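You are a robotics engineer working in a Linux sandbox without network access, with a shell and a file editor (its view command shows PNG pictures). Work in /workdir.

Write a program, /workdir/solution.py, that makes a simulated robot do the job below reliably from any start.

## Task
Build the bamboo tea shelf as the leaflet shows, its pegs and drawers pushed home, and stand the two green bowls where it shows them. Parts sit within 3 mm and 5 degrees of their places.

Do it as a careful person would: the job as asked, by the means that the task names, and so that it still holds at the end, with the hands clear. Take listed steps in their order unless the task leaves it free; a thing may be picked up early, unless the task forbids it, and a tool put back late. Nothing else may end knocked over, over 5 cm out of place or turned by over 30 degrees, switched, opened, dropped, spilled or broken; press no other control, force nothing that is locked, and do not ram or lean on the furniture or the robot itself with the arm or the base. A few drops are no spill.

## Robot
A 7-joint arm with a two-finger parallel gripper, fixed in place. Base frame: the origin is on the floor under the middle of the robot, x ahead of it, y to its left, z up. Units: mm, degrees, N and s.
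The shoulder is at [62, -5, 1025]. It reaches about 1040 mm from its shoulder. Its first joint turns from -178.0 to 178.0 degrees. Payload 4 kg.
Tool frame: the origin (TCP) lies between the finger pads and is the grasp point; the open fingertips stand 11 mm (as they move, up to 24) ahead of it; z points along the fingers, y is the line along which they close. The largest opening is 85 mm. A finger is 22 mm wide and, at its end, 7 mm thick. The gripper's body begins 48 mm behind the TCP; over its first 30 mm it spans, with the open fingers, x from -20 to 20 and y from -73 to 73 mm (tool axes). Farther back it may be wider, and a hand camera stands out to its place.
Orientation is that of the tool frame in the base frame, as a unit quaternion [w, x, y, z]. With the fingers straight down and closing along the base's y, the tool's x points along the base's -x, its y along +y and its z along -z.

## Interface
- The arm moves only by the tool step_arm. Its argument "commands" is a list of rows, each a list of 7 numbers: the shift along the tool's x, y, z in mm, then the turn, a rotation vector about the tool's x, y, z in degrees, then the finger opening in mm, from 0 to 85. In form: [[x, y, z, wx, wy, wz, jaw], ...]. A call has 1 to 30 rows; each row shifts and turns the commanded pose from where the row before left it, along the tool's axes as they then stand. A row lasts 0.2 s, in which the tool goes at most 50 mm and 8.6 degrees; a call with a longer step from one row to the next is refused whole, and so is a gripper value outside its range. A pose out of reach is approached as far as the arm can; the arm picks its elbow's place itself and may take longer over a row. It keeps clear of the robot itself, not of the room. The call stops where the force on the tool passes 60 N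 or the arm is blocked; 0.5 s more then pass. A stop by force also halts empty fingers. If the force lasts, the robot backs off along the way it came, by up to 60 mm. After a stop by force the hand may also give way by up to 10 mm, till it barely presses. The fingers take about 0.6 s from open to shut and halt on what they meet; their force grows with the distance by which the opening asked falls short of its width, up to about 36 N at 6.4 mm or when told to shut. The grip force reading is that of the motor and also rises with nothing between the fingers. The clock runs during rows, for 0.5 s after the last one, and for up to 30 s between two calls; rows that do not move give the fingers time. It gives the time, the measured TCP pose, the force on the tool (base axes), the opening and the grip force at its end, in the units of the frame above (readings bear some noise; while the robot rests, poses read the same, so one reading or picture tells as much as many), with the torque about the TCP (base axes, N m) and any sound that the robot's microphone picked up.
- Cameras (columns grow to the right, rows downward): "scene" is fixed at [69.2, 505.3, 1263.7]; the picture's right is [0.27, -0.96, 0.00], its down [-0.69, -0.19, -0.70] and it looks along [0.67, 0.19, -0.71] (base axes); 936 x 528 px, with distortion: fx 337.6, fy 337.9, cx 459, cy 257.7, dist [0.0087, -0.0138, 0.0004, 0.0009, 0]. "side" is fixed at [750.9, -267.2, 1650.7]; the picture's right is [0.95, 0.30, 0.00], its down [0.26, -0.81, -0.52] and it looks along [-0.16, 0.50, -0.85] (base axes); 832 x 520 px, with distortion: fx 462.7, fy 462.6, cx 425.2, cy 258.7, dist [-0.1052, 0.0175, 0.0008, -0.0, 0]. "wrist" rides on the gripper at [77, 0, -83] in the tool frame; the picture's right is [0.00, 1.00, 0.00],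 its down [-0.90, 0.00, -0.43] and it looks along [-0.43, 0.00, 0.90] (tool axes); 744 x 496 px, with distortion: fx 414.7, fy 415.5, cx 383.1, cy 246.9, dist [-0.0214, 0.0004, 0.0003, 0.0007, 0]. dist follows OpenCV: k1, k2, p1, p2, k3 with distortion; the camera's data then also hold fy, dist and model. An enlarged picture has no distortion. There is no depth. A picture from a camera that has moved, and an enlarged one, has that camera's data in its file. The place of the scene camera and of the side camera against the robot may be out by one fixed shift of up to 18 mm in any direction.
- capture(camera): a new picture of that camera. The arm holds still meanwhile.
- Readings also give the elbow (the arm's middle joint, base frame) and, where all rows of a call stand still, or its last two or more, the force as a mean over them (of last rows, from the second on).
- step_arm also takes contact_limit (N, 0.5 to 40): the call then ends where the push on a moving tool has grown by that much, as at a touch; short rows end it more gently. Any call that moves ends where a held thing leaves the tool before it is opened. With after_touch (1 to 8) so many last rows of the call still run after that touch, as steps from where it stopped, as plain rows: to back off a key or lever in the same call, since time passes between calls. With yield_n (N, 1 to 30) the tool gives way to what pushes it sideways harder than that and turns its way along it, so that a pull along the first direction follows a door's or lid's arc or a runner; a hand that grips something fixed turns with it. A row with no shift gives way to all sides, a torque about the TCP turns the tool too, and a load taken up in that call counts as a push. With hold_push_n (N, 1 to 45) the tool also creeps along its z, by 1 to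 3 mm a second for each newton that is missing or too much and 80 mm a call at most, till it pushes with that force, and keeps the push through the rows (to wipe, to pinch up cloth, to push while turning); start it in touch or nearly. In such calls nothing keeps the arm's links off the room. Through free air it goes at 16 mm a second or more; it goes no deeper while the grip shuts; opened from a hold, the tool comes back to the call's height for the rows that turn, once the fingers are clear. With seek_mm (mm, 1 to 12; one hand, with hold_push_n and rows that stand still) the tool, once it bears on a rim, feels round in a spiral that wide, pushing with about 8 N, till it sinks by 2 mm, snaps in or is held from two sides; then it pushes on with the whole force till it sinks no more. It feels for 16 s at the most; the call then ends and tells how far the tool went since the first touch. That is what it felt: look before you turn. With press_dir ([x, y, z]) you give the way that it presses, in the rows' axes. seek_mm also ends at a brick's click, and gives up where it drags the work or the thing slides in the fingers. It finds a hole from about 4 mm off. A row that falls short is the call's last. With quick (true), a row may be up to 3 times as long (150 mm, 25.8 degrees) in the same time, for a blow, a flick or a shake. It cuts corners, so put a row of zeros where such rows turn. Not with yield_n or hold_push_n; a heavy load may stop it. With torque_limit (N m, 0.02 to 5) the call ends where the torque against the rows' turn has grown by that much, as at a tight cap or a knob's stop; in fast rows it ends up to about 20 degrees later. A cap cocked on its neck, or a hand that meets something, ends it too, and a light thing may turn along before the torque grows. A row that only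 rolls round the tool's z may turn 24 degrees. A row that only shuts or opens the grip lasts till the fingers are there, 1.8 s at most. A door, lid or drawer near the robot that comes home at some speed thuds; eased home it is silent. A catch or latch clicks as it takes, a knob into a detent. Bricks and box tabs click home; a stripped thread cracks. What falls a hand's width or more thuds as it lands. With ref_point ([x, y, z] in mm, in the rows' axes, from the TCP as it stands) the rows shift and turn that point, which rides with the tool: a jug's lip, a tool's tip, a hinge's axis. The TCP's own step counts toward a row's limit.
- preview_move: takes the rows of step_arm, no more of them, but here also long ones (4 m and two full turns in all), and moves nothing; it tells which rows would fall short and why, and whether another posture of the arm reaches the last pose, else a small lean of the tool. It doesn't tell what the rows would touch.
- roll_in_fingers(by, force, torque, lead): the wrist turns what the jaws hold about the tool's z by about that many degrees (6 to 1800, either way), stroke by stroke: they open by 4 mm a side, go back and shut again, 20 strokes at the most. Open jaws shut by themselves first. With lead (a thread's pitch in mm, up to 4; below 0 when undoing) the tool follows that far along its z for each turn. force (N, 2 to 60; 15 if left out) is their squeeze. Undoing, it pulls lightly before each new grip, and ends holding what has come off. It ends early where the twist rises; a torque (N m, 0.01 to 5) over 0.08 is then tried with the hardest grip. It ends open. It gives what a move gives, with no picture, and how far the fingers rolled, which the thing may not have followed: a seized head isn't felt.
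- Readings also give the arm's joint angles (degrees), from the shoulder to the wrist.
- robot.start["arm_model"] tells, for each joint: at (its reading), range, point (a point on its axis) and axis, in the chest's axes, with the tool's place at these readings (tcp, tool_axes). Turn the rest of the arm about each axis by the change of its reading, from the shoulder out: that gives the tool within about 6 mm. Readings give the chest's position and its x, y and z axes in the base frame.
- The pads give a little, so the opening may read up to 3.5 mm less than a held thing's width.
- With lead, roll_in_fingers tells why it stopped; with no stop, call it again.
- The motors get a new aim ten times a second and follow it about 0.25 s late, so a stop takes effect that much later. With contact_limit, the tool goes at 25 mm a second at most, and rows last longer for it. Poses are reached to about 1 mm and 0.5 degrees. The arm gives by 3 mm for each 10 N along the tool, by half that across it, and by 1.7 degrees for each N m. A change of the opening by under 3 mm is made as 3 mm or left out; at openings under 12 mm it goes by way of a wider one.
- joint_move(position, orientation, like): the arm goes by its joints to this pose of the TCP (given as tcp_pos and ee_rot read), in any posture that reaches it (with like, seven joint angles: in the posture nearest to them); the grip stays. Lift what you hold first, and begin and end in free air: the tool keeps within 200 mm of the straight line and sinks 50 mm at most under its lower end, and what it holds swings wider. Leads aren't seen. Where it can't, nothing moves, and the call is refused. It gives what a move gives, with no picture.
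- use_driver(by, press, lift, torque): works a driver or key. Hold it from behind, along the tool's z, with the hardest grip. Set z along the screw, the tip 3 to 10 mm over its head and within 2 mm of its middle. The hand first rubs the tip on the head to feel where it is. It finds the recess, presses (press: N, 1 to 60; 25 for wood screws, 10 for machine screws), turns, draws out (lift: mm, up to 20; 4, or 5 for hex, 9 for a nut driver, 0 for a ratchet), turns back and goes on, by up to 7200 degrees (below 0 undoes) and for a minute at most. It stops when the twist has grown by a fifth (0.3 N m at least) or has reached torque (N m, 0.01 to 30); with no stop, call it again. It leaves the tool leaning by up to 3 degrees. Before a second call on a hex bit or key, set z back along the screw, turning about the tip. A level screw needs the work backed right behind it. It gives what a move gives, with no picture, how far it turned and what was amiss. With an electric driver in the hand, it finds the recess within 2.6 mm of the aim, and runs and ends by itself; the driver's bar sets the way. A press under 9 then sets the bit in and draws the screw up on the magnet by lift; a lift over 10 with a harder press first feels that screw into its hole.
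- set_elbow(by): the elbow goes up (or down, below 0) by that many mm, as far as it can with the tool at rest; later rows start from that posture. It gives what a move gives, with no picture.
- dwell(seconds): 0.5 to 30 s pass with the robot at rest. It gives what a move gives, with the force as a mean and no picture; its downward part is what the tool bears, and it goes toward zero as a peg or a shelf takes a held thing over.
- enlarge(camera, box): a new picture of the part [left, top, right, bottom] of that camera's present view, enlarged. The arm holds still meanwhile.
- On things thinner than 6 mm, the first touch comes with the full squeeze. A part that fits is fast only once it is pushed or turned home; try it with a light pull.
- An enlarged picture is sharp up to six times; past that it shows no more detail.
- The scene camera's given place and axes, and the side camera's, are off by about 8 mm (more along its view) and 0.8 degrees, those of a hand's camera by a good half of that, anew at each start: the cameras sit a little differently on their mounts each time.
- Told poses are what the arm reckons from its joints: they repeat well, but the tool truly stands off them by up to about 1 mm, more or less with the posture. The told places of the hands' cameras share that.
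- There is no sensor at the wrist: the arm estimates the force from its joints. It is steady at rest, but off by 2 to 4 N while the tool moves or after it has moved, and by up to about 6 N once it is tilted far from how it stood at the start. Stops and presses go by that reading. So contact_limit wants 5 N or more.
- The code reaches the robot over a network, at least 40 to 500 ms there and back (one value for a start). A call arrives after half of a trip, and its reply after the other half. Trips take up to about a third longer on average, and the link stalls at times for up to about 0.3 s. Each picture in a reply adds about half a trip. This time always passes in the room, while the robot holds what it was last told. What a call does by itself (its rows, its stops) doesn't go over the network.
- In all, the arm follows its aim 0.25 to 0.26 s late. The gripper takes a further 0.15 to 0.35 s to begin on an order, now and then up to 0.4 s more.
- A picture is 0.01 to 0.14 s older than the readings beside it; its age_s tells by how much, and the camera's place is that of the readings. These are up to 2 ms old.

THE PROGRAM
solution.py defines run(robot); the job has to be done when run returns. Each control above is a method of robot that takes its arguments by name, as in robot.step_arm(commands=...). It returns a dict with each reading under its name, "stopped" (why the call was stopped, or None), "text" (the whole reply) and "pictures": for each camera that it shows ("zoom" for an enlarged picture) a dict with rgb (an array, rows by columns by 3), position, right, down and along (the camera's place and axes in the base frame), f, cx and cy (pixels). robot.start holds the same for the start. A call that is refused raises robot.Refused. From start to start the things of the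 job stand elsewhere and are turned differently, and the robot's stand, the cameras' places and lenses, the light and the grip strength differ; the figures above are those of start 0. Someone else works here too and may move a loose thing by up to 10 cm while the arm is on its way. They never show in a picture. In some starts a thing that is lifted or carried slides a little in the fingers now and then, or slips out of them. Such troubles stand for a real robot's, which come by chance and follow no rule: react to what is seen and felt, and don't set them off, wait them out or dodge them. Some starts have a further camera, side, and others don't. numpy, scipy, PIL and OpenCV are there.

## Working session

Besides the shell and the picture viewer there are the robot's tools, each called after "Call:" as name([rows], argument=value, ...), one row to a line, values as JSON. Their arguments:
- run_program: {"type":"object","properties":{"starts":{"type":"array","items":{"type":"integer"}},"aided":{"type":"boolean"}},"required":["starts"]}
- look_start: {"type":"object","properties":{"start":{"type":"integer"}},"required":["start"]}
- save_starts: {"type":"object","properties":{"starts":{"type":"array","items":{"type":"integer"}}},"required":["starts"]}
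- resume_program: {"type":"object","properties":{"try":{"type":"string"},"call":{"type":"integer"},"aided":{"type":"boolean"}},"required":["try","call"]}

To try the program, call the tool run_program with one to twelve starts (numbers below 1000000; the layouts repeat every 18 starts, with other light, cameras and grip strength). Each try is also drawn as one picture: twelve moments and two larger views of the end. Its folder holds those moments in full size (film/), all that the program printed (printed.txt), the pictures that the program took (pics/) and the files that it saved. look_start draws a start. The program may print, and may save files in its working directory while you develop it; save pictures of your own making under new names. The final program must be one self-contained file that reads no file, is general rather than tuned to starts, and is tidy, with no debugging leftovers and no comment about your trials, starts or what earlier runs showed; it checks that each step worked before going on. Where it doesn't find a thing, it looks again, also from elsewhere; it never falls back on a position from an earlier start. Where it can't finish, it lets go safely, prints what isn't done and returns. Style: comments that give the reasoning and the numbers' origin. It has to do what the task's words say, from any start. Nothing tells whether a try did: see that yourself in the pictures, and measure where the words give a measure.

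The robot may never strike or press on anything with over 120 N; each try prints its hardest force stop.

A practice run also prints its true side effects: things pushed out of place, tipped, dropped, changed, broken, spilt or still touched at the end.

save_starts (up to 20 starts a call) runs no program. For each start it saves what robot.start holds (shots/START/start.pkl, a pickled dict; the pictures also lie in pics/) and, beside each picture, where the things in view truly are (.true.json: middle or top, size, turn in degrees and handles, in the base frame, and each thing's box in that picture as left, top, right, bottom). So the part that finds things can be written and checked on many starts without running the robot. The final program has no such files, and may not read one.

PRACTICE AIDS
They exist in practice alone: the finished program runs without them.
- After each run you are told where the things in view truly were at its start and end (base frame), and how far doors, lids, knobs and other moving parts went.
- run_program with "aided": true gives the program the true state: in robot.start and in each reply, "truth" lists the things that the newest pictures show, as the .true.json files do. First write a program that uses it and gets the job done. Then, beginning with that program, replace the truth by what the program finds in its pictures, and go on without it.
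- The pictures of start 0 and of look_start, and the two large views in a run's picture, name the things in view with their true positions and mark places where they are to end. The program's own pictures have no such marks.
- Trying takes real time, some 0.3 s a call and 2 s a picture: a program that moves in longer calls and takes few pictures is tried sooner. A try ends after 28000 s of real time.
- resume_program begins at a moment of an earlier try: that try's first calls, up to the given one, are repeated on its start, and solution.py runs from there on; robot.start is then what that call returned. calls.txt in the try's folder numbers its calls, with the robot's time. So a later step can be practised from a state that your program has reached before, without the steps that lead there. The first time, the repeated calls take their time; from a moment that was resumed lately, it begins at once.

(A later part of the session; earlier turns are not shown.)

```bash
cd /workdir; ls; wc -l src/*.py dev/*; ls runs | tail -20
```

```text
__pycache__
dev
pics
runs
shots
solution.py
src
start0
   207 src/10_geometry.py
   232 src/20_kit.py
   368 src/30_vision.py
   220 src/50_arm.py
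   233 src/60_job.py
   236 src/70_survey.py
   342 src/80_build.py
   155 src/90_main.py
    38 dev/base0.py
     2 dev/build.sh
    78 dev/debug.py
    74 dev/exp1.py
    32 dev/exp2.py
    23 dev/exp3.py
    33 dev/exp4.py
    35 dev/exp5.py
    12 dev/k1.py
    84 dev/lib.py
     3 dev/log.sh
    13 dev/m1.py
    11 dev/m2.py
    26 dev/m3.py
    29 dev/m4.py
    14 dev/m5.py
    13 dev/m6.py
    14 dev/mont.py
     1 dev/resume.py
    24 dev/t_find.py
    19 dev/t_leaf.py
    36 dev/t_plan.py
    17 dev/t_shelf.py
  2624 total
012_start16
012_start17
012_start2
012_start4
012_start6
012_start7
012_start8
013_start0
014_start0
015_start0
016_start0
017_start0
018_start0
019_start13
019_start2
019_start8
020_start16
020_start4
020_start7
020_start8
```

```bash
cd /workdir; cat src/10_geometry.py src/20_kit.py
```

```text
import collections
import contextlib
import functools
import itertools

import cv2
import numpy as np
from scipy import ndimage
from scipy.spatial import ConvexHull, cKDTree
from scipy.spatial.transform import Rotation

# ------------------------------------------------------------------ poses
# A pose is a 4 x 4 matrix; lengths are mm, angles degrees.

EX, EY, EZ = np.eye(3)


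def unit(v):
    v = np.asarray(v, float)
    return v / np.maximum(np.linalg.norm(v, axis=-1, keepdims=True), 1e-12)


def pose(rot=None, at=(0, 0, 0)):
    T = np.eye(4)
    if rot is not None:
        T[:3, :3] = rot
    T[:3, 3] = at
    return T


def shift(x=0.0, y=0.0, z=0.0):
    return pose(None, (x, y, z))


def turn(axis, degrees):
    return pose(Rotation.from_rotvec(unit(axis) * np.radians(degrees)).as_matrix())


def raised(T, height):
    return shift(z=height) @ T


def backed(T, way):
    return T @ shift(z=-way)


def inv(T):
    return pose(T[:3, :3].T, -T[:3, :3].T @ T[:3, 3])


def apply(T, points):
    return np.asarray(points, float) @ T[:3, :3].T + T[:3, 3]


def rotvec(R):
    return np.degrees(Rotation.from_matrix(R[:3, :3]).as_rotvec())


def small_pose(d):
    """The pose of a shift d[:3] and a rotation vector d[3:]."""
    return pose(Rotation.from_rotvec(np.radians(d[3:])).as_matrix(), d[:3])


def difference(A, B):
    """Shift and rotation vector that lead from pose A to pose B, in A's axes."""
    D = inv(A) @ B
    return np.r_[D[:3, 3], rotvec(D)]


def distance(A, B):
    d = difference(A, B)
    return np.linalg.norm(d[:3]), np.linalg.norm(d[3:])


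def blend(path, step):
    """The poses of a path, with more between them so that they lie a step (or a quarter as many degrees) apart."""
    poses = [path[0]]
    for A, B in zip(path, path[1:]):
        d = difference(A, B)
        count = int(max(np.linalg.norm(d[:3]), 4 * np.linalg.norm(d[3:])) / step) + 1
        poses += [A @ small_pose(d * (i + 1) / count) for i in range(count)]
    return poses


def heading(v):
    return np.degrees(np.arctan2(v[1], v[0]))


def lean(T):
    """The angle between a pose's z axis and the vertical."""
    return np.degrees(np.arccos(np.clip(T[2, 2], -1, 1)))


def wrap(degrees):
    return (degrees + 180) % 360 - 180


# ------------------------------------------------------------------ shapes

def box(x0, x1, y0, y1, z0, z1):
    return np.array(list(itertools.product((x0, x1), (y0, y1), (z0, z1))), float)


def prism(outline, axis, lo, hi):
    """A convex outline, given in the two other axes, drawn out along an axis."""
    return np.vstack([np.insert(np.array(outline, float), axis, end, axis=1) for end in (lo, hi)])


def ring(radius, level, axis=2, centre=(0, 0), sides=32):
    a = np.arange(sides) * 2 * np.pi / sides
    flat = np.c_[np.cos(a), np.sin(a)] * radius + centre
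    return np.insert(flat, axis, level, axis=1)


def slotted(x0, x1, y0, y1, z0, z1, slots, y_mid, width, length):
    """A board with through slots across it at the x places `slots`, as boxes."""
    a, b = y_mid - length / 2, y_mid + length / 2
    cuts = [x0] + [x + s * width / 2 for x in slots for s in (-1, 1)] + [x1]
    return [box(x0, x1, y0, a, z0, z1), box(x0, x1, b, y1, z0, z1)] + [
        box(lo, hi, a, b, z0, z1) for lo, hi in zip(cuts[::2], cuts[1::2])]


class Shape:
    """A rigid thing as a union of convex pieces, each with a colour.

    It knows the points along its visible edges (for fitting it to pictures),
    which sight lines it blocks and how near a point is to it.
    """

    def __init__(self, pieces, spacing=2.0, circles=()):
        self.colours = [c for c, _ in pieces]
        self.pieces = [np.asarray(v, float) for _, v in pieces]
        self.corners = np.vstack(self.pieces)
        self.lo, self.hi = self.corners.min(0), self.corners.max(0)
        self.middle = (self.lo + self.hi) / 2
        self.radius = np.linalg.norm(self.corners - self.middle, axis=1).max()
        hulls = [ConvexHull(v) for v in self.pieces]
        self.planes = [np.unique(np.round(h.equations, 6), axis=0) for h in hulls]
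        if spacing:
            self._sample_edges(hulls, spacing, circles)

    def _sample_edges(self, hulls, spacing, circles):
        rows = []
        for hull in hulls:
            for i, simplex in enumerate(hull.simplices):
                for k, j in enumerate(hull.neighbors[i]):
                    n1, n2 = hull.equations[i, :3], hull.equations[j, :3]
                    if j < i or n1 @ n2 > 0.9999:
                        continue
                    a, b = hull.points[np.delete(simplex, k)]
                    count = max(1, int(np.linalg.norm(b - a) / spacing))
                    for t in (np.arange(count) + 0.5) / count:
                        rows.append(np.r_[a + t * (b - a), unit(b - a), n1, n2])
        rows = np.array(rows)
        # Seams between pieces are no edges: round a true edge the solid fills
        # clearly less, or clearly more, than half a circle.
        a = (np.arange(24) + 0.5) * np.pi / 12
        u, v = rows[:, 6:9], np.cross(rows[:, 3:6], rows[:, 6:9])
        probes = rows[:, None, :3] + 0.2 * (np.cos(a)[:, None] * u[:, None] + np.sin(a)[:, None] * v[:, None])
        filled = (self.gap(probes.reshape(-1, 3)) < 0).reshape(len(rows), -1).mean(1)
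        # The facets of a round piece show only where they form its outline.
        facet = (np.sum(rows[:, 6:9] * rows[:, 9:12], 1) > 0.9) & (filled < 0.55)
        keep = facet | (filled < 0.42) | ((filled > 0.58) & (filled < 0.95))
        rows, facet, hollow = rows[keep], facet[keep], filled[keep] > 0.58
        # Sharp edges are eased by about half a millimetre, so they show a little inside the corner.
        rows[:, :3] -= 0.12 * (rows[:, 6:9] + rows[:, 9:12]) * ~(facet | hollow)[:, None]
        for circle in circles:
            along = unit(np.roll(circle, -1, 0) - np.roll(circle, 1, 0))
            rows = np.vstack([rows, np.c_[circle, along, np.zeros((len(circle), 6))]])
            facet, hollow = (np.r_[flag, np.zeros(len(circle), bool)] for flag in (facet, hollow))
        self.points, self.along = rows[:, :3], rows[:, 3:6]
        self.normal_a, self.normal_b = rows[:, 6:9], rows[:, 9:12]
        self.facet, self.hollow = facet, hollow

    @staticmethod
    def union(placed):
        """One shape out of several, each at a pose."""
        whole = Shape([(c, apply(T, v)) for shape, T in placed for c, v in zip(shape.colours, shape.pieces)], 0)
        whole.points = np.vstack([apply(T, shape.points) for shape, T in placed])
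        for name in ("along", "normal_a", "normal_b"):
            setattr(whole, name, np.vstack([getattr(shape, name) @ T[:3, :3].T for shape, T in placed]))
        for name in ("facet", "hollow"):
            setattr(whole, name, np.concatenate([getattr(shape, name) for shape, _ in placed]))
        return whole

    def gap(self, points):
        """How far points lie outside (below 0: inside); near corners it errs low."""
        return np.min([(points @ p[:, :3].T + p[:, 3]).max(1) for p in self.planes], axis=0)

    def blocks(self, points, eye, grow=-0.2):
        """Which of the lines from points to the eye pass through the shape."""
        rays = eye - points
        t = np.clip(np.sum((self.middle - points) * rays, 1) / np.sum(rays * rays, 1), 0, 1)
        near = np.linalg.norm(points + t[:, None] * rays - self.middle, axis=1) < self.radius + 2 * max(grow, 0)
        hit = np.zeros(len(points), bool)
        if not near.any():
            return hit
        points, rays = points[near], rays[near]
        for p in self.planes:
            height, rate = points @ p[:, :3].T + p[:, 3] - grow, rays @ p[:, :3].T
            rate = np.where(np.abs(rate) < 1e-9, 1e-9, rate)
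            cross = -height / rate
            enter = np.where(rate < 0, cross, 0).max(1).clip(0)
            leave = np.where(rate > 0, cross, 1).min(1)
            hit[near] |= enter < leave
        return hit

# ------------------------------------------------------------------ the kit
# Sizes are measured on the parts; places are taken from the leaflet's drawings.
# Each part's frame is the shelf's as it is built: x to the right seen from the
# front, y to the back, z up, with the origin on the face that the part rests on.

BAMBOO, WALNUT, GREEN, BRASS, GREY, PRINT = range(6)

SLOT_W, SLOT_L = 11.0, 31.0
LOW_X = (-115.0, 0.0, 115.0)      # the short uprights along the plinth
TALL_X = (-90.0, 30.0)            # the tall uprights along the long board
ROW_Y = 10.0                      # the row of slots, behind the plinth's middle
SHEET = turn(EX, 60.5)            # the leaflet's sheet, which leans back on its stand


def tenon(z_root, z_end):
    """A 30 x 10 mm tenon, its two narrow sides chamfered at the end."""
    z_bevel = z_end - np.sign(z_end - z_root) * 1.5
    return prism([(-15, z_root), (15, z_root), (15, z_bevel), (13.5, z_end), (-13.5, z_end), (-15, z_bevel)], 0, -5, 5)


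def coloured(colour, pieces):
    return [(colour, piece) for piece in pieces]


def knob(radius_a, y_a, radius_b, y_b):
    return np.vstack([ring(r, y, 1, (0, 22.5), 16) for r, y in ((radius_a, y_a), (radius_b, y_b))])


SHAPES = {
    "plinth": Shape(coloured(WALNUT, slotted(-138, 138, -45, 45, 0, 20, LOW_X, ROW_Y, SLOT_W, SLOT_L)
                             + [box(-138, 138, 39, 45, 20, 30)]), 3.0),
    "short upright": Shape(coloured(BAMBOO, [box(-5, 5, -28, 28, 0, 44), tenon(0, -9), tenon(44, 53)])),
    "tall upright": Shape(coloured(BAMBOO, [
        box(-5, 5, -28, 28, 0, 70), tenon(0, -9), box(-5, 5, -15, 15, 70, 79.5),
        box(-5, 5, -15, -4.7, 79.5, 89.3), box(-5, 5, 4.7, 15, 79.5, 89.3), tenon(89.3, 100)])),
    "long board": Shape(coloured(BAMBOO, slotted(-130, 130, -28, 28, 0, 10, sorted(LOW_X + TALL_X), 0, SLOT_W, SLOT_L)), 3.0),
    "short board": Shape(coloured(BAMBOO, slotted(-88, 88, -28, 28, 0, 10, (-60, 60), 0, SLOT_W, SLOT_L)), 3.0),
    "peg": Shape(coloured(WALNUT, [
        box(-15, 0, -8, 8, 0, 17),
        prism([(0, -4), (26, -4), (32, -2.5), (32, 2.5), (26, 4), (0, 4)], 2, 0, 8)]), 1.0),
    "drawer": Shape([(WALNUT, box(-51.5, 51.5, -28, -23, 3, 43))] + coloured(BAMBOO, [
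        box(-51.5, 51.5, -28, 28, 0, 3), box(-51.5, 51.5, 24.5, 28, 3, 42),
        box(-51.5, -48, -23, 24.5, 3, 42), box(48, 51.5, -23, 24.5, 3, 42)]) + coloured(BRASS, [
        knob(4, -28, 4, -33), knob(4, -33, 7, -36), knob(7, -36, 7, -45)])),
    "bowl": Shape(coloured(GREEN, [np.vstack([ring(15.5, 0), ring(15.5, 4)]), np.vstack([ring(15.5, 4), ring(25, 32)])]),
                  circles=[ring(22.5, 32, sides=48)]),
    # The two grey boards that the parts come on; each has its origin on the table under its middle.
    "rack": Shape(coloured(GREY, [box(-130, 130, -145, 145, 0, 8), box(-111, 111, -19, 39, 8, 18)]), 4.0),
    "mat": Shape(coloured(GREY, [box(-135, 135, -145, 145, 0, 8)]), 4.0),
    # The leaflet with its stand, the origin in the middle of its lower edge. It is found by its largest
    # drawing, the shelf from above.
    "leaflet": Shape(coloured(PRINT, [prism([(0, 0), (151, 267), (195, 267), (195, 0)], 0, -212, 212)]), 0),
    "drawing": Shape([(colour, apply(SHEET, piece)) for colour, piece in (
        (WALNUT, box(8, 191, 18, 78, -0.6, 0)), (BAMBOO, box(13.5, 185.5, 36, 73.5, 0, 0.6)),
        (GREEN, box(70, 90, 45, 65, 0, 0.3)))], 3.0, [apply(SHEET, ring(16.5, 0.7, centre=(x, 55))) for x in (79.5, 158)]),
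}
FIXTURES = ("rack", "mat", "leaflet")

# How many of each there are, the large ones first: what they cover need not be searched again.
LOOSE = {"long board": 1, "short board": 1, "tall upright": 2, "drawer": 2, "short upright": 3, "bowl": 2, "peg": 2}

SAME = np.eye(4)


def flipped(height):
    return shift(z=height) @ turn(EX, 180)


# The turns after which a part looks and fits the same.
TWINS = {
    "short upright": [a @ b for a in (SAME, turn(EZ, 180)) for b in (SAME, flipped(44))],
    "tall upright": [SAME, turn(EZ, 180)],
    "long board": [SAME, flipped(10)],
    "short board": [a @ b for a in (SAME, turn(EZ, 180)) for b in (SAME, flipped(10))],
    "bowl": [turn(EZ, a) for a in range(0, 360, 15)],
}

# The ways in which a part can lie: first as it is built, then as it may come to rest after a fall.
RESTS = {
    "short upright": [SAME, turn(EY, 90)],
    "tall upright": [SAME, turn(EY, 90)],
    "peg": [SAME, turn(EX, 90), turn(EX, -90), turn(EX, 180), turn(EY, -90)],
    "drawer": [SAME, turn(EX, -90), turn(EX, 180), turn(EY, 90), turn(EY, -90)],
    "bowl": [SAME, turn(EX, 180), turn(EX, 71)],
}

# Of these, the ways in which it stands firmly enough to be set down.
STAGE_RESTS = {**RESTS, "short upright": [turn(EY, 90)], "tall upright": [turn(EY, 90)]}

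# A fallen part may also lean on something.
TILTS = [turn(axis, angle) for angle in (15, -15, 35, -35) for axis in (EX, EY)]

# Where a part can be set down to be taken anew: the parts of the grey boards that are flat.
SPOTS = {"rack": [(x, y) for x in (-65, 0, 65) for y in (-84, 92)], "mat": [(75, y) for y in (-80, 0, 80)]}


class Step:
    """A part's place in the shelf's axes and its way into it.

    way: the direction in which it goes home, in its own axes.
    engage: how far from home it first meets the parts of the kinds `base`.
    short: how far from home the fingers let go of it; it is pushed from there.
    """

    def __init__(self, kind, place, base, engage, way=-EZ, short=0.0):
        self.kind, self.place, self.base = kind, place, base
        self.engage, self.way, self.short = engage, way, short
        self.level = way[2] == 0
        # A part that slides in is held just above the surface that it will rest on: brushing that does less
        # harm than meeting the edge above.
        self.lift = shift(z=0.4 * self.level)
        self.hover = self.out(engage + (6 if self.level else 13))
        self.approach = [raised(self.hover, 30), self.hover, self.out(short)]

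    def out(self, by):
        """The part's pose that far short of home, in the axes that it has at home."""
        return self.lift @ shift(*(-by * self.way))


# The leaflet's steps 2 to 8; in step 1 the plinth stays where it lies.
STEPS = (
    [Step("short upright", shift(x, ROW_Y, 20), ["plinth"], 9) for x in LOW_X]
    + [Step("long board", shift(0, ROW_Y, 64), ["short upright"], 9)]
    + [Step("tall upright", shift(x, ROW_Y, 74), ["long board"], 9) for x in TALL_X]
    + [Step("short board", shift(-30, ROW_Y, 144), ["tall upright"], 30)]
    + [Step("peg", shift(x, ROW_Y, 154) @ turn(EZ, yaw), ["tall upright", "short board"], 32, EX, 2)
       for x, yaw in ((-95, 0), (35, 180))]
    + [Step("drawer", shift(x, ROW_Y, 20), ["short upright", "long board"], 56, EY, 40) for x in (-57.5, 57.5)]
    + [Step("bowl", shift(x, ROW_Y, z), ["plinth"], 0) for x, z in ((88, 74), (-30, 154))])


# ------------------------------------------------------------------ the hand

CAMERA_IN_TOOL = pose(np.array([[0, 1, 0], [-0.903, 0, -0.429], [-0.429, 0, 0.903]]).T, (77, 0, -83.3))


def tip_reach(gap):
    """How far the fingertips stand ahead of the TCP: 11 mm open, 24 mm nearly shut,
    on the arc of the fingers' 57 mm links."""
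    return np.sqrt(57.15 ** 2 - (gap / 2 - 5.4) ** 2) - 33.0


def finger_pieces(gap):
    """Each finger's pad, its carrier, and its linkage. The linkage's outer joint swings on a 32 mm link, so the
    hand, 146 mm wide there when open, is still 126 mm wide when shut."""
    g, tip = gap / 2, tip_reach(gap)
    swing = np.radians(33.7) - np.arcsin((g - 5.4) / 57.15)
    y, z = 30.6 + 31.7 * np.cos(swing), -83.5 + 31.7 * np.sin(swing)
    one = [box(-11, 11, g, g + 7, tip - 38, tip),
           prism([(g + 7, tip - 3), (g + 12, tip - 7), (g + 17, tip - 34), (g + 30, tip - 46), (g + 30, tip - 58),
                  (g + 1, tip - 52), (g + 1, tip - 38)], 0, -11, 11),
           prism([(g + 2, tip - 46), (g + 8, tip - 39), (g + 32, tip - 49), (y + 9, z + 4), (y + 9, z - 6),
                  (38, -100), (8, -100)], 0, -20, 20)]
    return one + [piece * (1, -1, 1) for piece in one]


@functools.lru_cache(64)
def finger_shape(gap):
    return Shape(coloured(GREY, finger_pieces(gap)), 0)


def skin(pieces, spacing):
    """Points about `spacing` apart all over the surfaces of convex pieces."""
    points = []
    for piece in pieces:
        for a, b, c in piece[ConvexHull(piece).simplices]:
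            n = int(max(np.linalg.norm(b - a), np.linalg.norm(c - a), np.linalg.norm(c - b)) / spacing) + 1
            i, j = np.nonzero(np.add.outer(np.arange(n + 1), np.arange(n + 1)) <= n)
            points.append(a + np.outer(i / n, b - a) + np.outer(j / n, c - a))
    points = np.vstack(points)
    return points[np.unique(np.round(points / (0.7 * spacing)), axis=0, return_index=True)[1]]


# The gripper's body, the wrist behind it, and the hand camera on its bracket.
HAND_BODY = skin([box(-20, 20, -40, 40, -80, -48), np.vstack([ring(40, -78, sides=12), ring(50, -310, sides=12)]),
                  box(45, 110, -25, 25, -125, -68), box(30, 90, -48, 48, -205, -135)], 10)


@functools.lru_cache(None)
def hand_points(gap):
    """Points on the whole hand with the fingers that far open, in the tool's axes."""
    pieces = finger_pieces(gap)
    return np.vstack([skin(pieces[0::3], 3.5), skin(pieces[1::3], 5), skin(pieces[2::3], 9), HAND_BODY])


# Where the pads may bear on a part: the point between them, the axis along which they close, the width
# there, how far the fingertips may reach past the point (the best first), and a cost against other pinches.
PINCHES = {
    "short upright": [((0, 0, 32), EY, 56, (12, 3, -2, -6), 0)],
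    "tall upright": [((0, 0, 58), EY, 56, (12, 3, -2, -6), 0)],
    "long board": [((x, 0, 5), EY, 56, (9, 4) if x else (4, 1), abs(x) / 25) for x in (0, -20, 20, -40, 40)],
    "short board": [((x, 0, 5), EY, 56, (8, 4), abs(x) / 25) for x in (0, -20, 20, -40, 40)],
    "peg": [((-12, 0, 8.5), EY, 16, (6.5, 3.5, 0), 0), ((-7.5, 0, 8.5), EY, 16, (5, 2, -2), 0.5),
            ((-7.5, 0, 8.5), EZ, 17, (5, 2, -2), 0.5)],
    "drawer": [((0, -42, 22.5), EX, 14, (9, 6), 0.5)]
    + [((x, -25.5, 34), EY, 5, (10, 5), 0) for x in (-28, 28)]
    + [((x, -9, 34), EX, 3.5, (10, 5), 0.2) for x in (-49.75, 49.75)]
    + [((x, 0, 28), EY, 56, (12, 4), 0.2) for x in (-22, 22)],
    "bowl": [((0, 0, 30), EY, 49.5, (12, 8), 0)],
}


class Grip:
    """A pose of the tool in a part's axes, with the part's width between the pads."""

    def __init__(self, kind, tool, width, opening, cost):
        self.kind, self.tool, self.width, self.opening, self.cost = kind, tool, width, opening, cost
        self.round = kind == "bowl" or (kind, width) == ("drawer", 14)

    def feels_right(self, gap):
        """The pads give by up to 3.5 mm, and empty fingers shut to 0."""
        return max(self.width - 4, 1.5) < gap < self.width + 3

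    def fits(self):
        """Whether only the pads touch the part, and the open hand gets on and off it."""
        def room(way, gap):
            return SHAPES[self.kind].gap(apply(backed(self.tool, way), hand_points(round(gap)))).min()
        return room(0, self.width + 3) > 0.5 and all(room(way, self.opening) > 1.5 for way in (0, 12, 25))


@functools.lru_cache(None)
def grips(kind):
    """Every pinch from every side, ten degrees apart, with the camera one way round or the other."""
    found = []
    for point, axis, width, depths, cost in PINCHES[kind]:
        for angle, y, (rank, depth) in itertools.product(range(0, 360, 10), (axis, -axis), enumerate(depths)):
            z = apply(turn(axis, angle), np.roll(axis, 1))
            tool = pose(np.c_[np.cross(y, z), y, z], point + z * (depth - tip_reach(width)))
            # The fingers open by 17 mm more than the width; by 9 mm where there is no room for that.
            found += [Grip(kind, tool, width, width + extra, cost + 0.5 * rank + (extra < 10)) for extra in (17, 9)]
    return found
```

```bash
cd /workdir; cat src/30_vision.py
```

```text
# ------------------------------------------------------------------ pictures

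class Lens:
    """What a camera's pictures share: the correction of its told place and axes, and its colour cast."""

    def __init__(self):
        self.fix, self.cast = np.eye(4), np.zeros(2)

    def balance(self, views):
        """The brighter half of a picture from high up is mostly the grey table."""
        self.cast = np.median([np.median(v.hue[v.brightness > np.median(v.brightness)], 0) for v in views], 0)


class View:
    """One picture with its camera. A hand camera's view also knows the tool's pose and the fingers."""

    def __init__(self, picture, lens, tool=None, gap=None):
        self.rgb = np.ascontiguousarray(picture["rgb"][:, :, :3])
        self.height, self.width = self.rgb.shape[:2]
        self.f = np.array([picture["f"], picture.get("fy", picture["f"])], float)
        self.centre = np.array([picture["cx"], picture["cy"]], float)
        self.dist = np.array(picture.get("dist", np.zeros(5)), float)
        axes = np.array([picture["right"], picture["down"], picture["along"]], float).T
        self.told = pose(Rotation.from_matrix(axes).as_matrix(), picture["position"])
        self.lens, self.tool = lens, tool
        self.fingers = None if gap is None else finger_shape(gap)
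        self.smooth = cv2.GaussianBlur(self.rgb.astype(np.float32), (0, 0), 0.7)
        self.brightness = self.smooth.mean(2)

    def hue(self):
        """Red against blue, and green against both, as log ratios, which shade hardly changes."""
        return np.log(self.smooth + 6) @ np.float32([[1, -0.5], [0, 1], [-1, -0.5]])

    def showing(self, colours):
        """The pixels of any of these colours. Grey lies within 0.12 and 0.03 of the cast; the limits are
        midway between it and the parts' hues, and gloss inside a part counts as the part."""
        warm, green = np.moveaxis(self.hue - self.lens.cast, 2, 0)
        wood = (warm > 0.25) | ((warm > 0.03) & (green < -0.022) & (warm - 3 * green > 0.15))
        kinds = {BAMBOO: (warm > 0.22) & (green > -0.01), WALNUT: wood & (green < 0), BRASS: wood,
                 GREEN: (green - 0.3 * warm > 0.065) & (warm < 0.2) & (self.brightness > 18)}
        mask = np.any([kinds[c] for c in set(colours)], 0).astype(np.uint8)
        mask = cv2.morphologyEx(mask, cv2.MORPH_OPEN, np.ones((3, 3)))
        return ndimage.binary_fill_holes(cv2.morphologyEx(mask, cv2.MORPH_CLOSE, np.ones((3, 3))))

    def covered(self, things, colours=None):
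        """The pixels on the fingers and on the given shapes at their poses, or on their pieces of some colours."""
        mask = np.zeros((self.height, self.width), np.uint8)
        for shape, T in things + ([(self.fingers, self.tool)] if self.fingers else []):
            for colour, piece in zip(shape.colours, shape.pieces):
                local = apply(inv(self.pose) @ T, piece)
                if local[:, 2].max() > 10 and (colours is None or colour in colours):
                    cv2.fillConvexPoly(mask, cv2.convexHull(np.int32(np.round(self.pixels(local)))), 1)
        return mask

    def edge_distances(self):
        """For each of eight directions, how far each pixel is from an edge that runs about that way."""
        image = np.uint8(60 * np.log(self.smooth / 8 + 1))
        edge = cv2.Canny(image, 14, 30, L2gradient=True) > 0
        dx, dy = (cv2.Sobel(image, cv2.CV_32F, *order) for order in ((1, 0), (0, 1)))
        across = np.arctan2(2 * np.sum(dx * dy, 2), np.sum(dx * dx - dy * dy, 2)) * 4 / np.pi
        return np.array([cv2.distanceTransform(np.uint8(~(edge & (np.abs((across - k) % 8 - 4) < 0.9))), cv2.DIST_L2, 3)
                         for k in range(8)]).astype(np.float16)

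    @property
    def pose(self):
        return self.told @ self.lens.fix

    def pixels(self, local):
        """Pixels of points given in the camera's axes."""
        x, y = (local[..., :2] / np.maximum(local[..., 2:], 1.0)).clip(-2, 2).T
        k1, k2, p1, p2, k3 = self.dist
        r2 = x * x + y * y
        k = 1 + r2 * (k1 + r2 * (k2 + r2 * k3))
        bent = np.array([x * k + 2 * p1 * x * y + p2 * (r2 + 2 * x * x), y * k + p1 * (r2 + 2 * y * y) + 2 * p2 * x * y])
        return bent.T * self.f + self.centre

    def project(self, points):
        return self.pixels(apply(inv(self.pose), points))

    def inside(self, pixels, margin=0):
        return ((pixels >= margin) & (pixels <= np.array([self.width, self.height]) - 1 - margin)).all(-1)

    def rays(self, pixels):
        K = np.array([[self.f[0], 0, self.centre[0]], [0, self.f[1], self.centre[1]], [0, 0, 1]])
        flat = cv2.undistortPoints(np.asarray(pixels, float).reshape(-1, 1, 2), K, self.dist).reshape(-1, 2)
        return np.c_[flat, np.ones(len(flat))] @ self.pose[:3, :3].T

    def on_level(self, pixels, z):
        rays, eye = self.rays(pixels), self.pose[:3, 3]
        return eye + rays * ((z - eye[2]) / np.minimum(rays[:, 2], -1e-3))[:, None]

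    def sample(self, image, pixels):
        shape = pixels.shape[:-1]
        grid = pixels.reshape(shape[0], -1, 2).astype(np.float32)
        out = cv2.remap(image, grid, None, cv2.INTER_LINEAR, borderMode=cv2.BORDER_REPLICATE)
        return out.reshape(shape + image.shape[2:])


class Edges:
    """The edge points of a shape that one view should show, and the picture's edges near them."""

    def __init__(self, view, shape, T, others, reach):
        self.view, self.shape = view, shape
        eye_world = view.pose[:3, 3]
        eye = apply(inv(T), eye_world)
        sight = eye - shape.points
        outline = np.sum(sight * shape.normal_a, 1) * np.sum(sight * shape.normal_b, 1) < 0
        local = apply(inv(view.pose) @ T, shape.points)
        keep = (outline | ~shape.facet) & (local[:, 2] > 20) & view.inside(view.pixels(local), 3)
        index = np.flatnonzero(keep)
        index = index[~shape.blocks(shape.points[index], eye)]
        for other, place, grow in others + ([(view.fingers, view.tool, 1.5)] if view.fingers else []):
            back = inv(place)
            index = index[~other.blocks(apply(back @ T, shape.points[index]), apply(back, eye_world), grow)]
        self.points, self.count = shape.points[index], len(index)
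        if not self.count:
            return
        self.outline, self.hollow = outline[index], shape.hollow[index]
        self.at = view.project(apply(T, self.points))
        step = view.project(apply(T, self.points + 0.5 * shape.along[index])) - self.at
        self.scale = view.f[0] / local[index, 2]
        self.tangent = unit(step)
        self.normal = self.tangent[:, ::-1] * (1, -1)
        # An edge seen end on has no direction, and two that nearly coincide blur into one.
        self.weight = np.where(self.hollow, 0.3, 1.0) * (np.linalg.norm(step, axis=1) > 0.1 * self.scale)
        i, j = cKDTree(self.at).query_pairs(3 + 1.5 * self.scale.mean(), output_type="ndarray").T
        apart = np.abs(np.sum((self.at[i] - self.at[j]) * self.normal[i], 1))
        twin = (apart < 3) & (np.abs(np.sum(self.normal[i] * self.normal[j], 1)) > 0.95) & (
            np.linalg.norm(np.cross(self.points[i] - self.points[j], shape.along[index[i]]), axis=1) > 1.0)
        crowded = np.zeros(self.count, bool)
        crowded[i[twin]] = crowded[j[twin]] = True
        self.weight *= np.where(crowded, np.where(self.outline, 0.4, 0.1), 1.0)
        self._search(reach)

    def _search(self, reach):
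        """Find the colour steps across each edge point: offsets (px) and strengths (0 to 1)."""
        offsets = np.arange(-reach - 1.5, reach + 1.51, 0.5)
        beside = np.array([-1.5, 0, 1.5])
        grid = (self.at[:, None, None] + offsets[None, :, None, None] * self.normal[:, None, None]
                + beside[None, None, :, None] * self.tangent[:, None, None])
        profile = self.view.sample(self.view.smooth, grid).mean(2)
        change = profile[:, 2:] - profile[:, :-2]
        # Shadows and gloss change the brightness alone, so a change of hue counts for more.
        grey = change.mean(2, keepdims=True)
        slope = np.sqrt(grey[..., 0] ** 2 + 4 * np.mean((change - grey) ** 2, 2))
        left, mid, right = slope[:, :-2], slope[:, 1:-1], slope[:, 2:]
        peak = (mid > left) & (mid >= right)
        place = offsets[2:-2] + 0.25 * (left - right) / np.minimum(left - 2 * mid + right, -1e-6)
        level = mid / (0.03 * profile.mean(2)[:, 2:-2] + 1.5)
        strength = np.where(peak, level ** 2 / (1 + level ** 2), 0)
        strength *= np.sqrt(mid / np.maximum(mid.max(1, keepdims=True), 1e-6))
        best = np.argsort(-strength, 1)[:, :5]
        self.found = np.take_along_axis(place, best, 1)
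        self.strength = np.take_along_axis(strength, best, 1)

    def offset(self, T, fix=None):
        """How far across its edge each point has moved with the shape at T."""
        camera = self.view.pose if fix is None else self.view.told @ fix
        return np.sum((self.view.pixels(apply(inv(camera) @ T, self.points)) - self.at) * self.normal, 1)

    def pull(self, offset, sigma):
        """Each point's way to the picture's edges within about sigma, and its trust in that."""
        miss = self.found - offset[:, None]
        like = self.strength * np.exp(-0.5 * (miss / sigma) ** 2)
        total = like.sum(1)
        return (like * miss).sum(1) / np.maximum(total, 1e-9), self.weight * total / (total + 0.15)


def slopes(function, size, step=0.01):
    base = function(np.zeros(size))
    return base, np.array([(function(step * e) - base) / step for e in np.eye(size)]).T


def fit(shape, start, views, spread, others=(), reach=6.0, lens=None):
    """Move a shape till its edges lie on the pictures' edges.

    spread: how far it may be from `start` (three shifts, three turns; its own axes).
    reach: how far (mm) the edges are looked for at first.
    lens: if given, that camera's mounting is fitted too.
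    Returns the pose, the share of its edges that was found, and their number.
    """
    T, others = start.copy(), list(others)
    prior = 1 / np.r_[spread, ([6] * 3 + [1] * 3) if lens else []] ** 2
    size, sets = len(prior), []
    while True:
        sets = []
        for view in views:
            scale = view.f[0] / max(60, np.linalg.norm(apply(T, shape.middle) - view.pose[:3, 3]))
            pixels = max(2.5, reach * scale)
            edges = Edges(view, shape, T, others, pixels)
            if edges.count >= 8:
                def moved(d, e=edges):
                    return e.offset(T @ small_pose(d[:6]), lens.fix @ small_pose(d[6:]) if lens else None)
                sets.append((edges, pixels, slopes(moved, size)[1]))
        if not sets:
            return T, 0.0, 0
        sofar = np.r_[difference(start, T), difference(np.eye(4), lens.fix) if lens else []]
        d = np.zeros(size)
        for narrow in (0.6, 0.6, 0.45, 0.45, 0.3, 0.3):
            A, b = np.diag(prior), -prior * (sofar + d)
            for edges, pixels, J in sets:
                sigma = max(0.8, narrow * pixels)
                way, trust = edges.pull(J @ d, sigma)
                # Points along one edge share their errors: about eight count as one.
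                w = trust / (8 * (0.5 * sigma) ** 2)
                A, b = A + J.T @ (J * w[:, None]), b + J.T @ (w * way)
            d += np.linalg.solve(A, b)
        T = T @ small_pose(d[:6])
        if lens:
            lens.fix = lens.fix @ small_pose(d[6:])
        if reach < 0.7:
            break
        reach *= 0.55
    found = total = 0.0
    for edges, pixels, J in sets:
        close = np.abs(edges.found - (J @ d)[:, None]) < np.maximum(1.0, 0.5 * edges.scale)[:, None]
        found += np.sum(edges.weight * (close * edges.strength > 0.3).any(1))
        total += edges.weight.sum()
    return T, found / max(total, 1e-6), int(total)


# ------------------------------------------------------------------ finding things

def spaced(points, count):
    """The indices of some of the points, spread as widely as they can be."""
    chosen, apart = [], np.linalg.norm(points - points.mean(0), axis=1)
    for _ in range(min(count, len(points))):
        chosen.append(int(apart.argmax()))
        way = np.linalg.norm(points - points[chosen[-1]], axis=1)
        apart = np.minimum(apart, way) if len(chosen) > 1 else way
    return chosen


def carve(views, colours, known, lo, hi, step):
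    """A grid over a box of space: how many views see these colours at each cell; -1 if any sees another.

    A thing that is known already may hide a cell, and its own colours say nothing.
    """
    def distances(mask):
        return cv2.distanceTransform(np.uint8(~mask), cv2.DIST_L2, 3)

    maps = []
    for view in views:
        covered, alike = (distances(view.covered(known, some) > 0) < 4 for some in (None, colours + [PRINT]))
        maps.append((view, distances(view.showing(colours) & ~alike), distances(covered)))

    def vote(cells, size):
        votes, alive = np.zeros(len(cells), np.int8), np.arange(len(cells))
        for view, to_colour, to_covered in maps:
            local = apply(inv(view.pose), cells[alive])
            pixels = view.pixels(local)
            seen = (local[:, 2] > 30) & view.inside(pixels)
            x, y = np.int32(np.round(pixels[seen])).T
            slack = 0.8 * size * view.f[0] / local[seen, 2]
            near, mute = to_colour[y, x] < slack, to_covered[y, x] < slack
            votes[alive[seen][near]] += 1
            votes[alive[seen][~near & ~mute]] = -1
            alive = alive[votes[alive] >= 0]
        return votes

    # Blocks of 3 x 3 x 3 cells are tried first; only those that show the colours are looked into.
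    size = np.int32(np.ceil((hi - lo) / (3 * step)))
    blocks = vote(lo + step * (3 * np.indices(size).reshape(3, -1).T + 1), 3 * step).reshape(size)
    votes = blocks.repeat(3, 0).repeat(3, 1).repeat(3, 2)
    cells = np.argwhere(votes > 0)
    for first in range(0, len(cells), 200000):
        some = cells[first:first + 200000]
        votes[tuple(some.T)] = vote(lo + step * some, step)
    return votes


def edge_scores(shape, turns, which, places, views, blur):
    """How well the edges of a shape, turned by turns[which] about its middle at `places`, lie on the pictures'."""
    plain = np.flatnonzero(~shape.hollow & ~shape.facet)
    pick = plain[spaced(shape.points[plain], 70)]
    points, along, a, b = (np.einsum("tij,nj->tni", turns, v[pick]) for v in (
        shape.points - shape.middle, shape.along, shape.normal_a, shape.normal_b))
    good, total = np.zeros(len(places)), np.zeros(len(places))
    for view in views:
        R, eye = view.pose[:3, :3], view.pose[:3, 3]
        rows = np.flatnonzero(view.inside(view.project(places)) & ((places - eye) @ R[:, 2] > 50))
        if not len(rows):
            continue
        t = which[rows]
        sight = points[t] + (places[rows] - eye)[:, None]
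        facing = (np.sum(sight * a[t], 2) < 0) | (np.sum(sight * b[t], 2) < 0)
        local, way = (sight @ R).reshape(-1, 3), (along[t] @ R).reshape(-1, 3)
        pixels = view.pixels(local)
        x, y = np.int32(np.round(pixels)).clip(0, (view.width - 1, view.height - 1)).T
        run = way[:, :2] - local[:, :2] * (way[:, 2] / local[:, 2])[:, None]
        direction = np.int32(np.round(np.arctan2(run[:, 1], run[:, 0]) * 8 / np.pi)) % 8
        miss = np.float32(view.edge_distances[direction, y, x]) * local[:, 2] / view.f[0]
        counts = facing & (view.inside(pixels) & (view.covered([])[y, x] == 0)).reshape(facing.shape)
        good[rows] += np.sum(counts * np.exp(-0.5 * (miss / blur) ** 2).reshape(facing.shape), 1)
        total[rows] += counts.sum(1)
    return good / (total + 20)


def guesses(kind, rests, views, known, lo, hi, step=4.0):
    """Likely poses, the best first, for a part whose lowest point lies in the box from lo to hi."""
    shape = SHAPES[kind]
    rim = shape.radius + 2 * step
    origin = np.array(lo) - (rim, rim, 2 * step)
    votes = carve(views, shape.colours, known, origin, np.array(hi) + (rim, rim, 2 * rim), step)
    cells = np.argwhere(votes >= min(2, len(views)))
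    core = np.vstack([v - np.clip(0.4 * (v - v.mean(0)), -4, 4) for v in shape.pieces]) - shape.middle
    core = core[spaced(core, 20)]
    count = int(2 * np.pi * shape.radius / step)
    turns, which, places = [], [], []
    for rest in rests:
        foot = origin + step * cells + (0, 0, apply(rest, shape.corners - shape.middle)[:, 2].min())
        fitting = cells[((foot > np.array(lo) - step / 2) & (foot < np.array(hi) + step / 2)).all(1)]
        for yaw in np.arange(count) * 360 / count:
            R = (turn(EZ, yaw) @ rest)[:3, :3]
            # Two of the twenty points may miss, as at a slot or in a glare; half must be seen.
            left, wrong, right = fitting, np.zeros(len(fitting)), np.zeros(len(fitting))
            for offset in np.int32(np.round(core @ R.T / step)):
                vote = votes[tuple((left + offset).T)]
                wrong, right = wrong + (vote < 0), right + (vote > 0)
                left, wrong, right = left[wrong <= 2], wrong[wrong <= 2], right[wrong <= 2]
            left = left[right > len(core) / 2]
            which += [len(turns)] * len(left)
            places.append(origin + step * left)
            turns.append(R)
    if not which:
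        return []
    some = np.random.default_rng(0).permutation(len(which))[:12000]
    turns, which, places = np.array(turns), np.array(which)[some], np.vstack(places)[some]
    scores = edge_scores(shape, turns, which, places, views, 0.6 * step)
    found = []
    while len(found) < 16 and scores.max() > 0.15:
        best = scores.argmax()
        found.append(pose(turns[which[best]], places[best]) @ shift(*-shape.middle))
        # Poses that differ by little, or only by a twin turn, would end in the same fit.
        alike = np.max([np.einsum("tij,ij->t", turns, (found[-1] @ twin)[:3, :3]) for twin in TWINS.get(kind, [SAME])], 0) > 2.8
        scores[alike[which] & (np.linalg.norm(places - places[best], axis=1) < 0.3 * shape.radius + 2 * step)] = 0
    return found


def best_views(views, point, count):
    """The views that have a point nearest and most nearly in their middle."""
    local = np.array([apply(inv(v.pose), point) for v in views])
    cost = np.linalg.norm(local, axis=1) ** 3 / np.maximum(local[:, 2], 1) ** 2
    return [views[i] for i in np.argsort(cost)[:count] if views[i].inside(views[i].project(point), -60)]


def find(kind, rests, views, known, lo, hi, step=4.0):
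    """The best fit of a part in a box of space: its pose and the share of its edges that was seen."""
    shape = SHAPES[kind]

    def fitted(T):
        near = best_views(views, apply(T, shape.middle), 4)
        T, share, count = fit(shape, T, near, [2 * step] * 3 + [400 / shape.radius] * 3, known, 1.5 * step)
        if kind in LOOSE and apply(T, shape.corners)[:, 2].min() < lo[2] - 5:
            share = 0.0
        return T, share * count / (count + 10), (share - 0.5) * count

    # The flat grey boards hide nothing.
    starts = guesses(kind, rests, views, [(s, at) for s, at, _ in known if GREY not in s.colours], lo, hi, step)[:5]
    best = max(map(fitted, starts), key=lambda f: f[1], default=(None, 0.0))
    if best[1] > 0.4 and kind in LOOSE:
        # Turned over or end for end, a part has much the same outline; the right way explains more edges.
        flips = [best[0] @ shift(*shape.middle) @ turn(axis, 180) @ shift(*-shape.middle) for axis in (EX, EY, EZ)]
        flips = [T for T in flips if max((T[2, :3] @ rest[2, :3] for rest in rests)) > 0.7]
        best = max([best] + [fitted(T) for T in flips], key=lambda f: f[2] * (1.03 if f is best else 1))
    return best[:2]
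```

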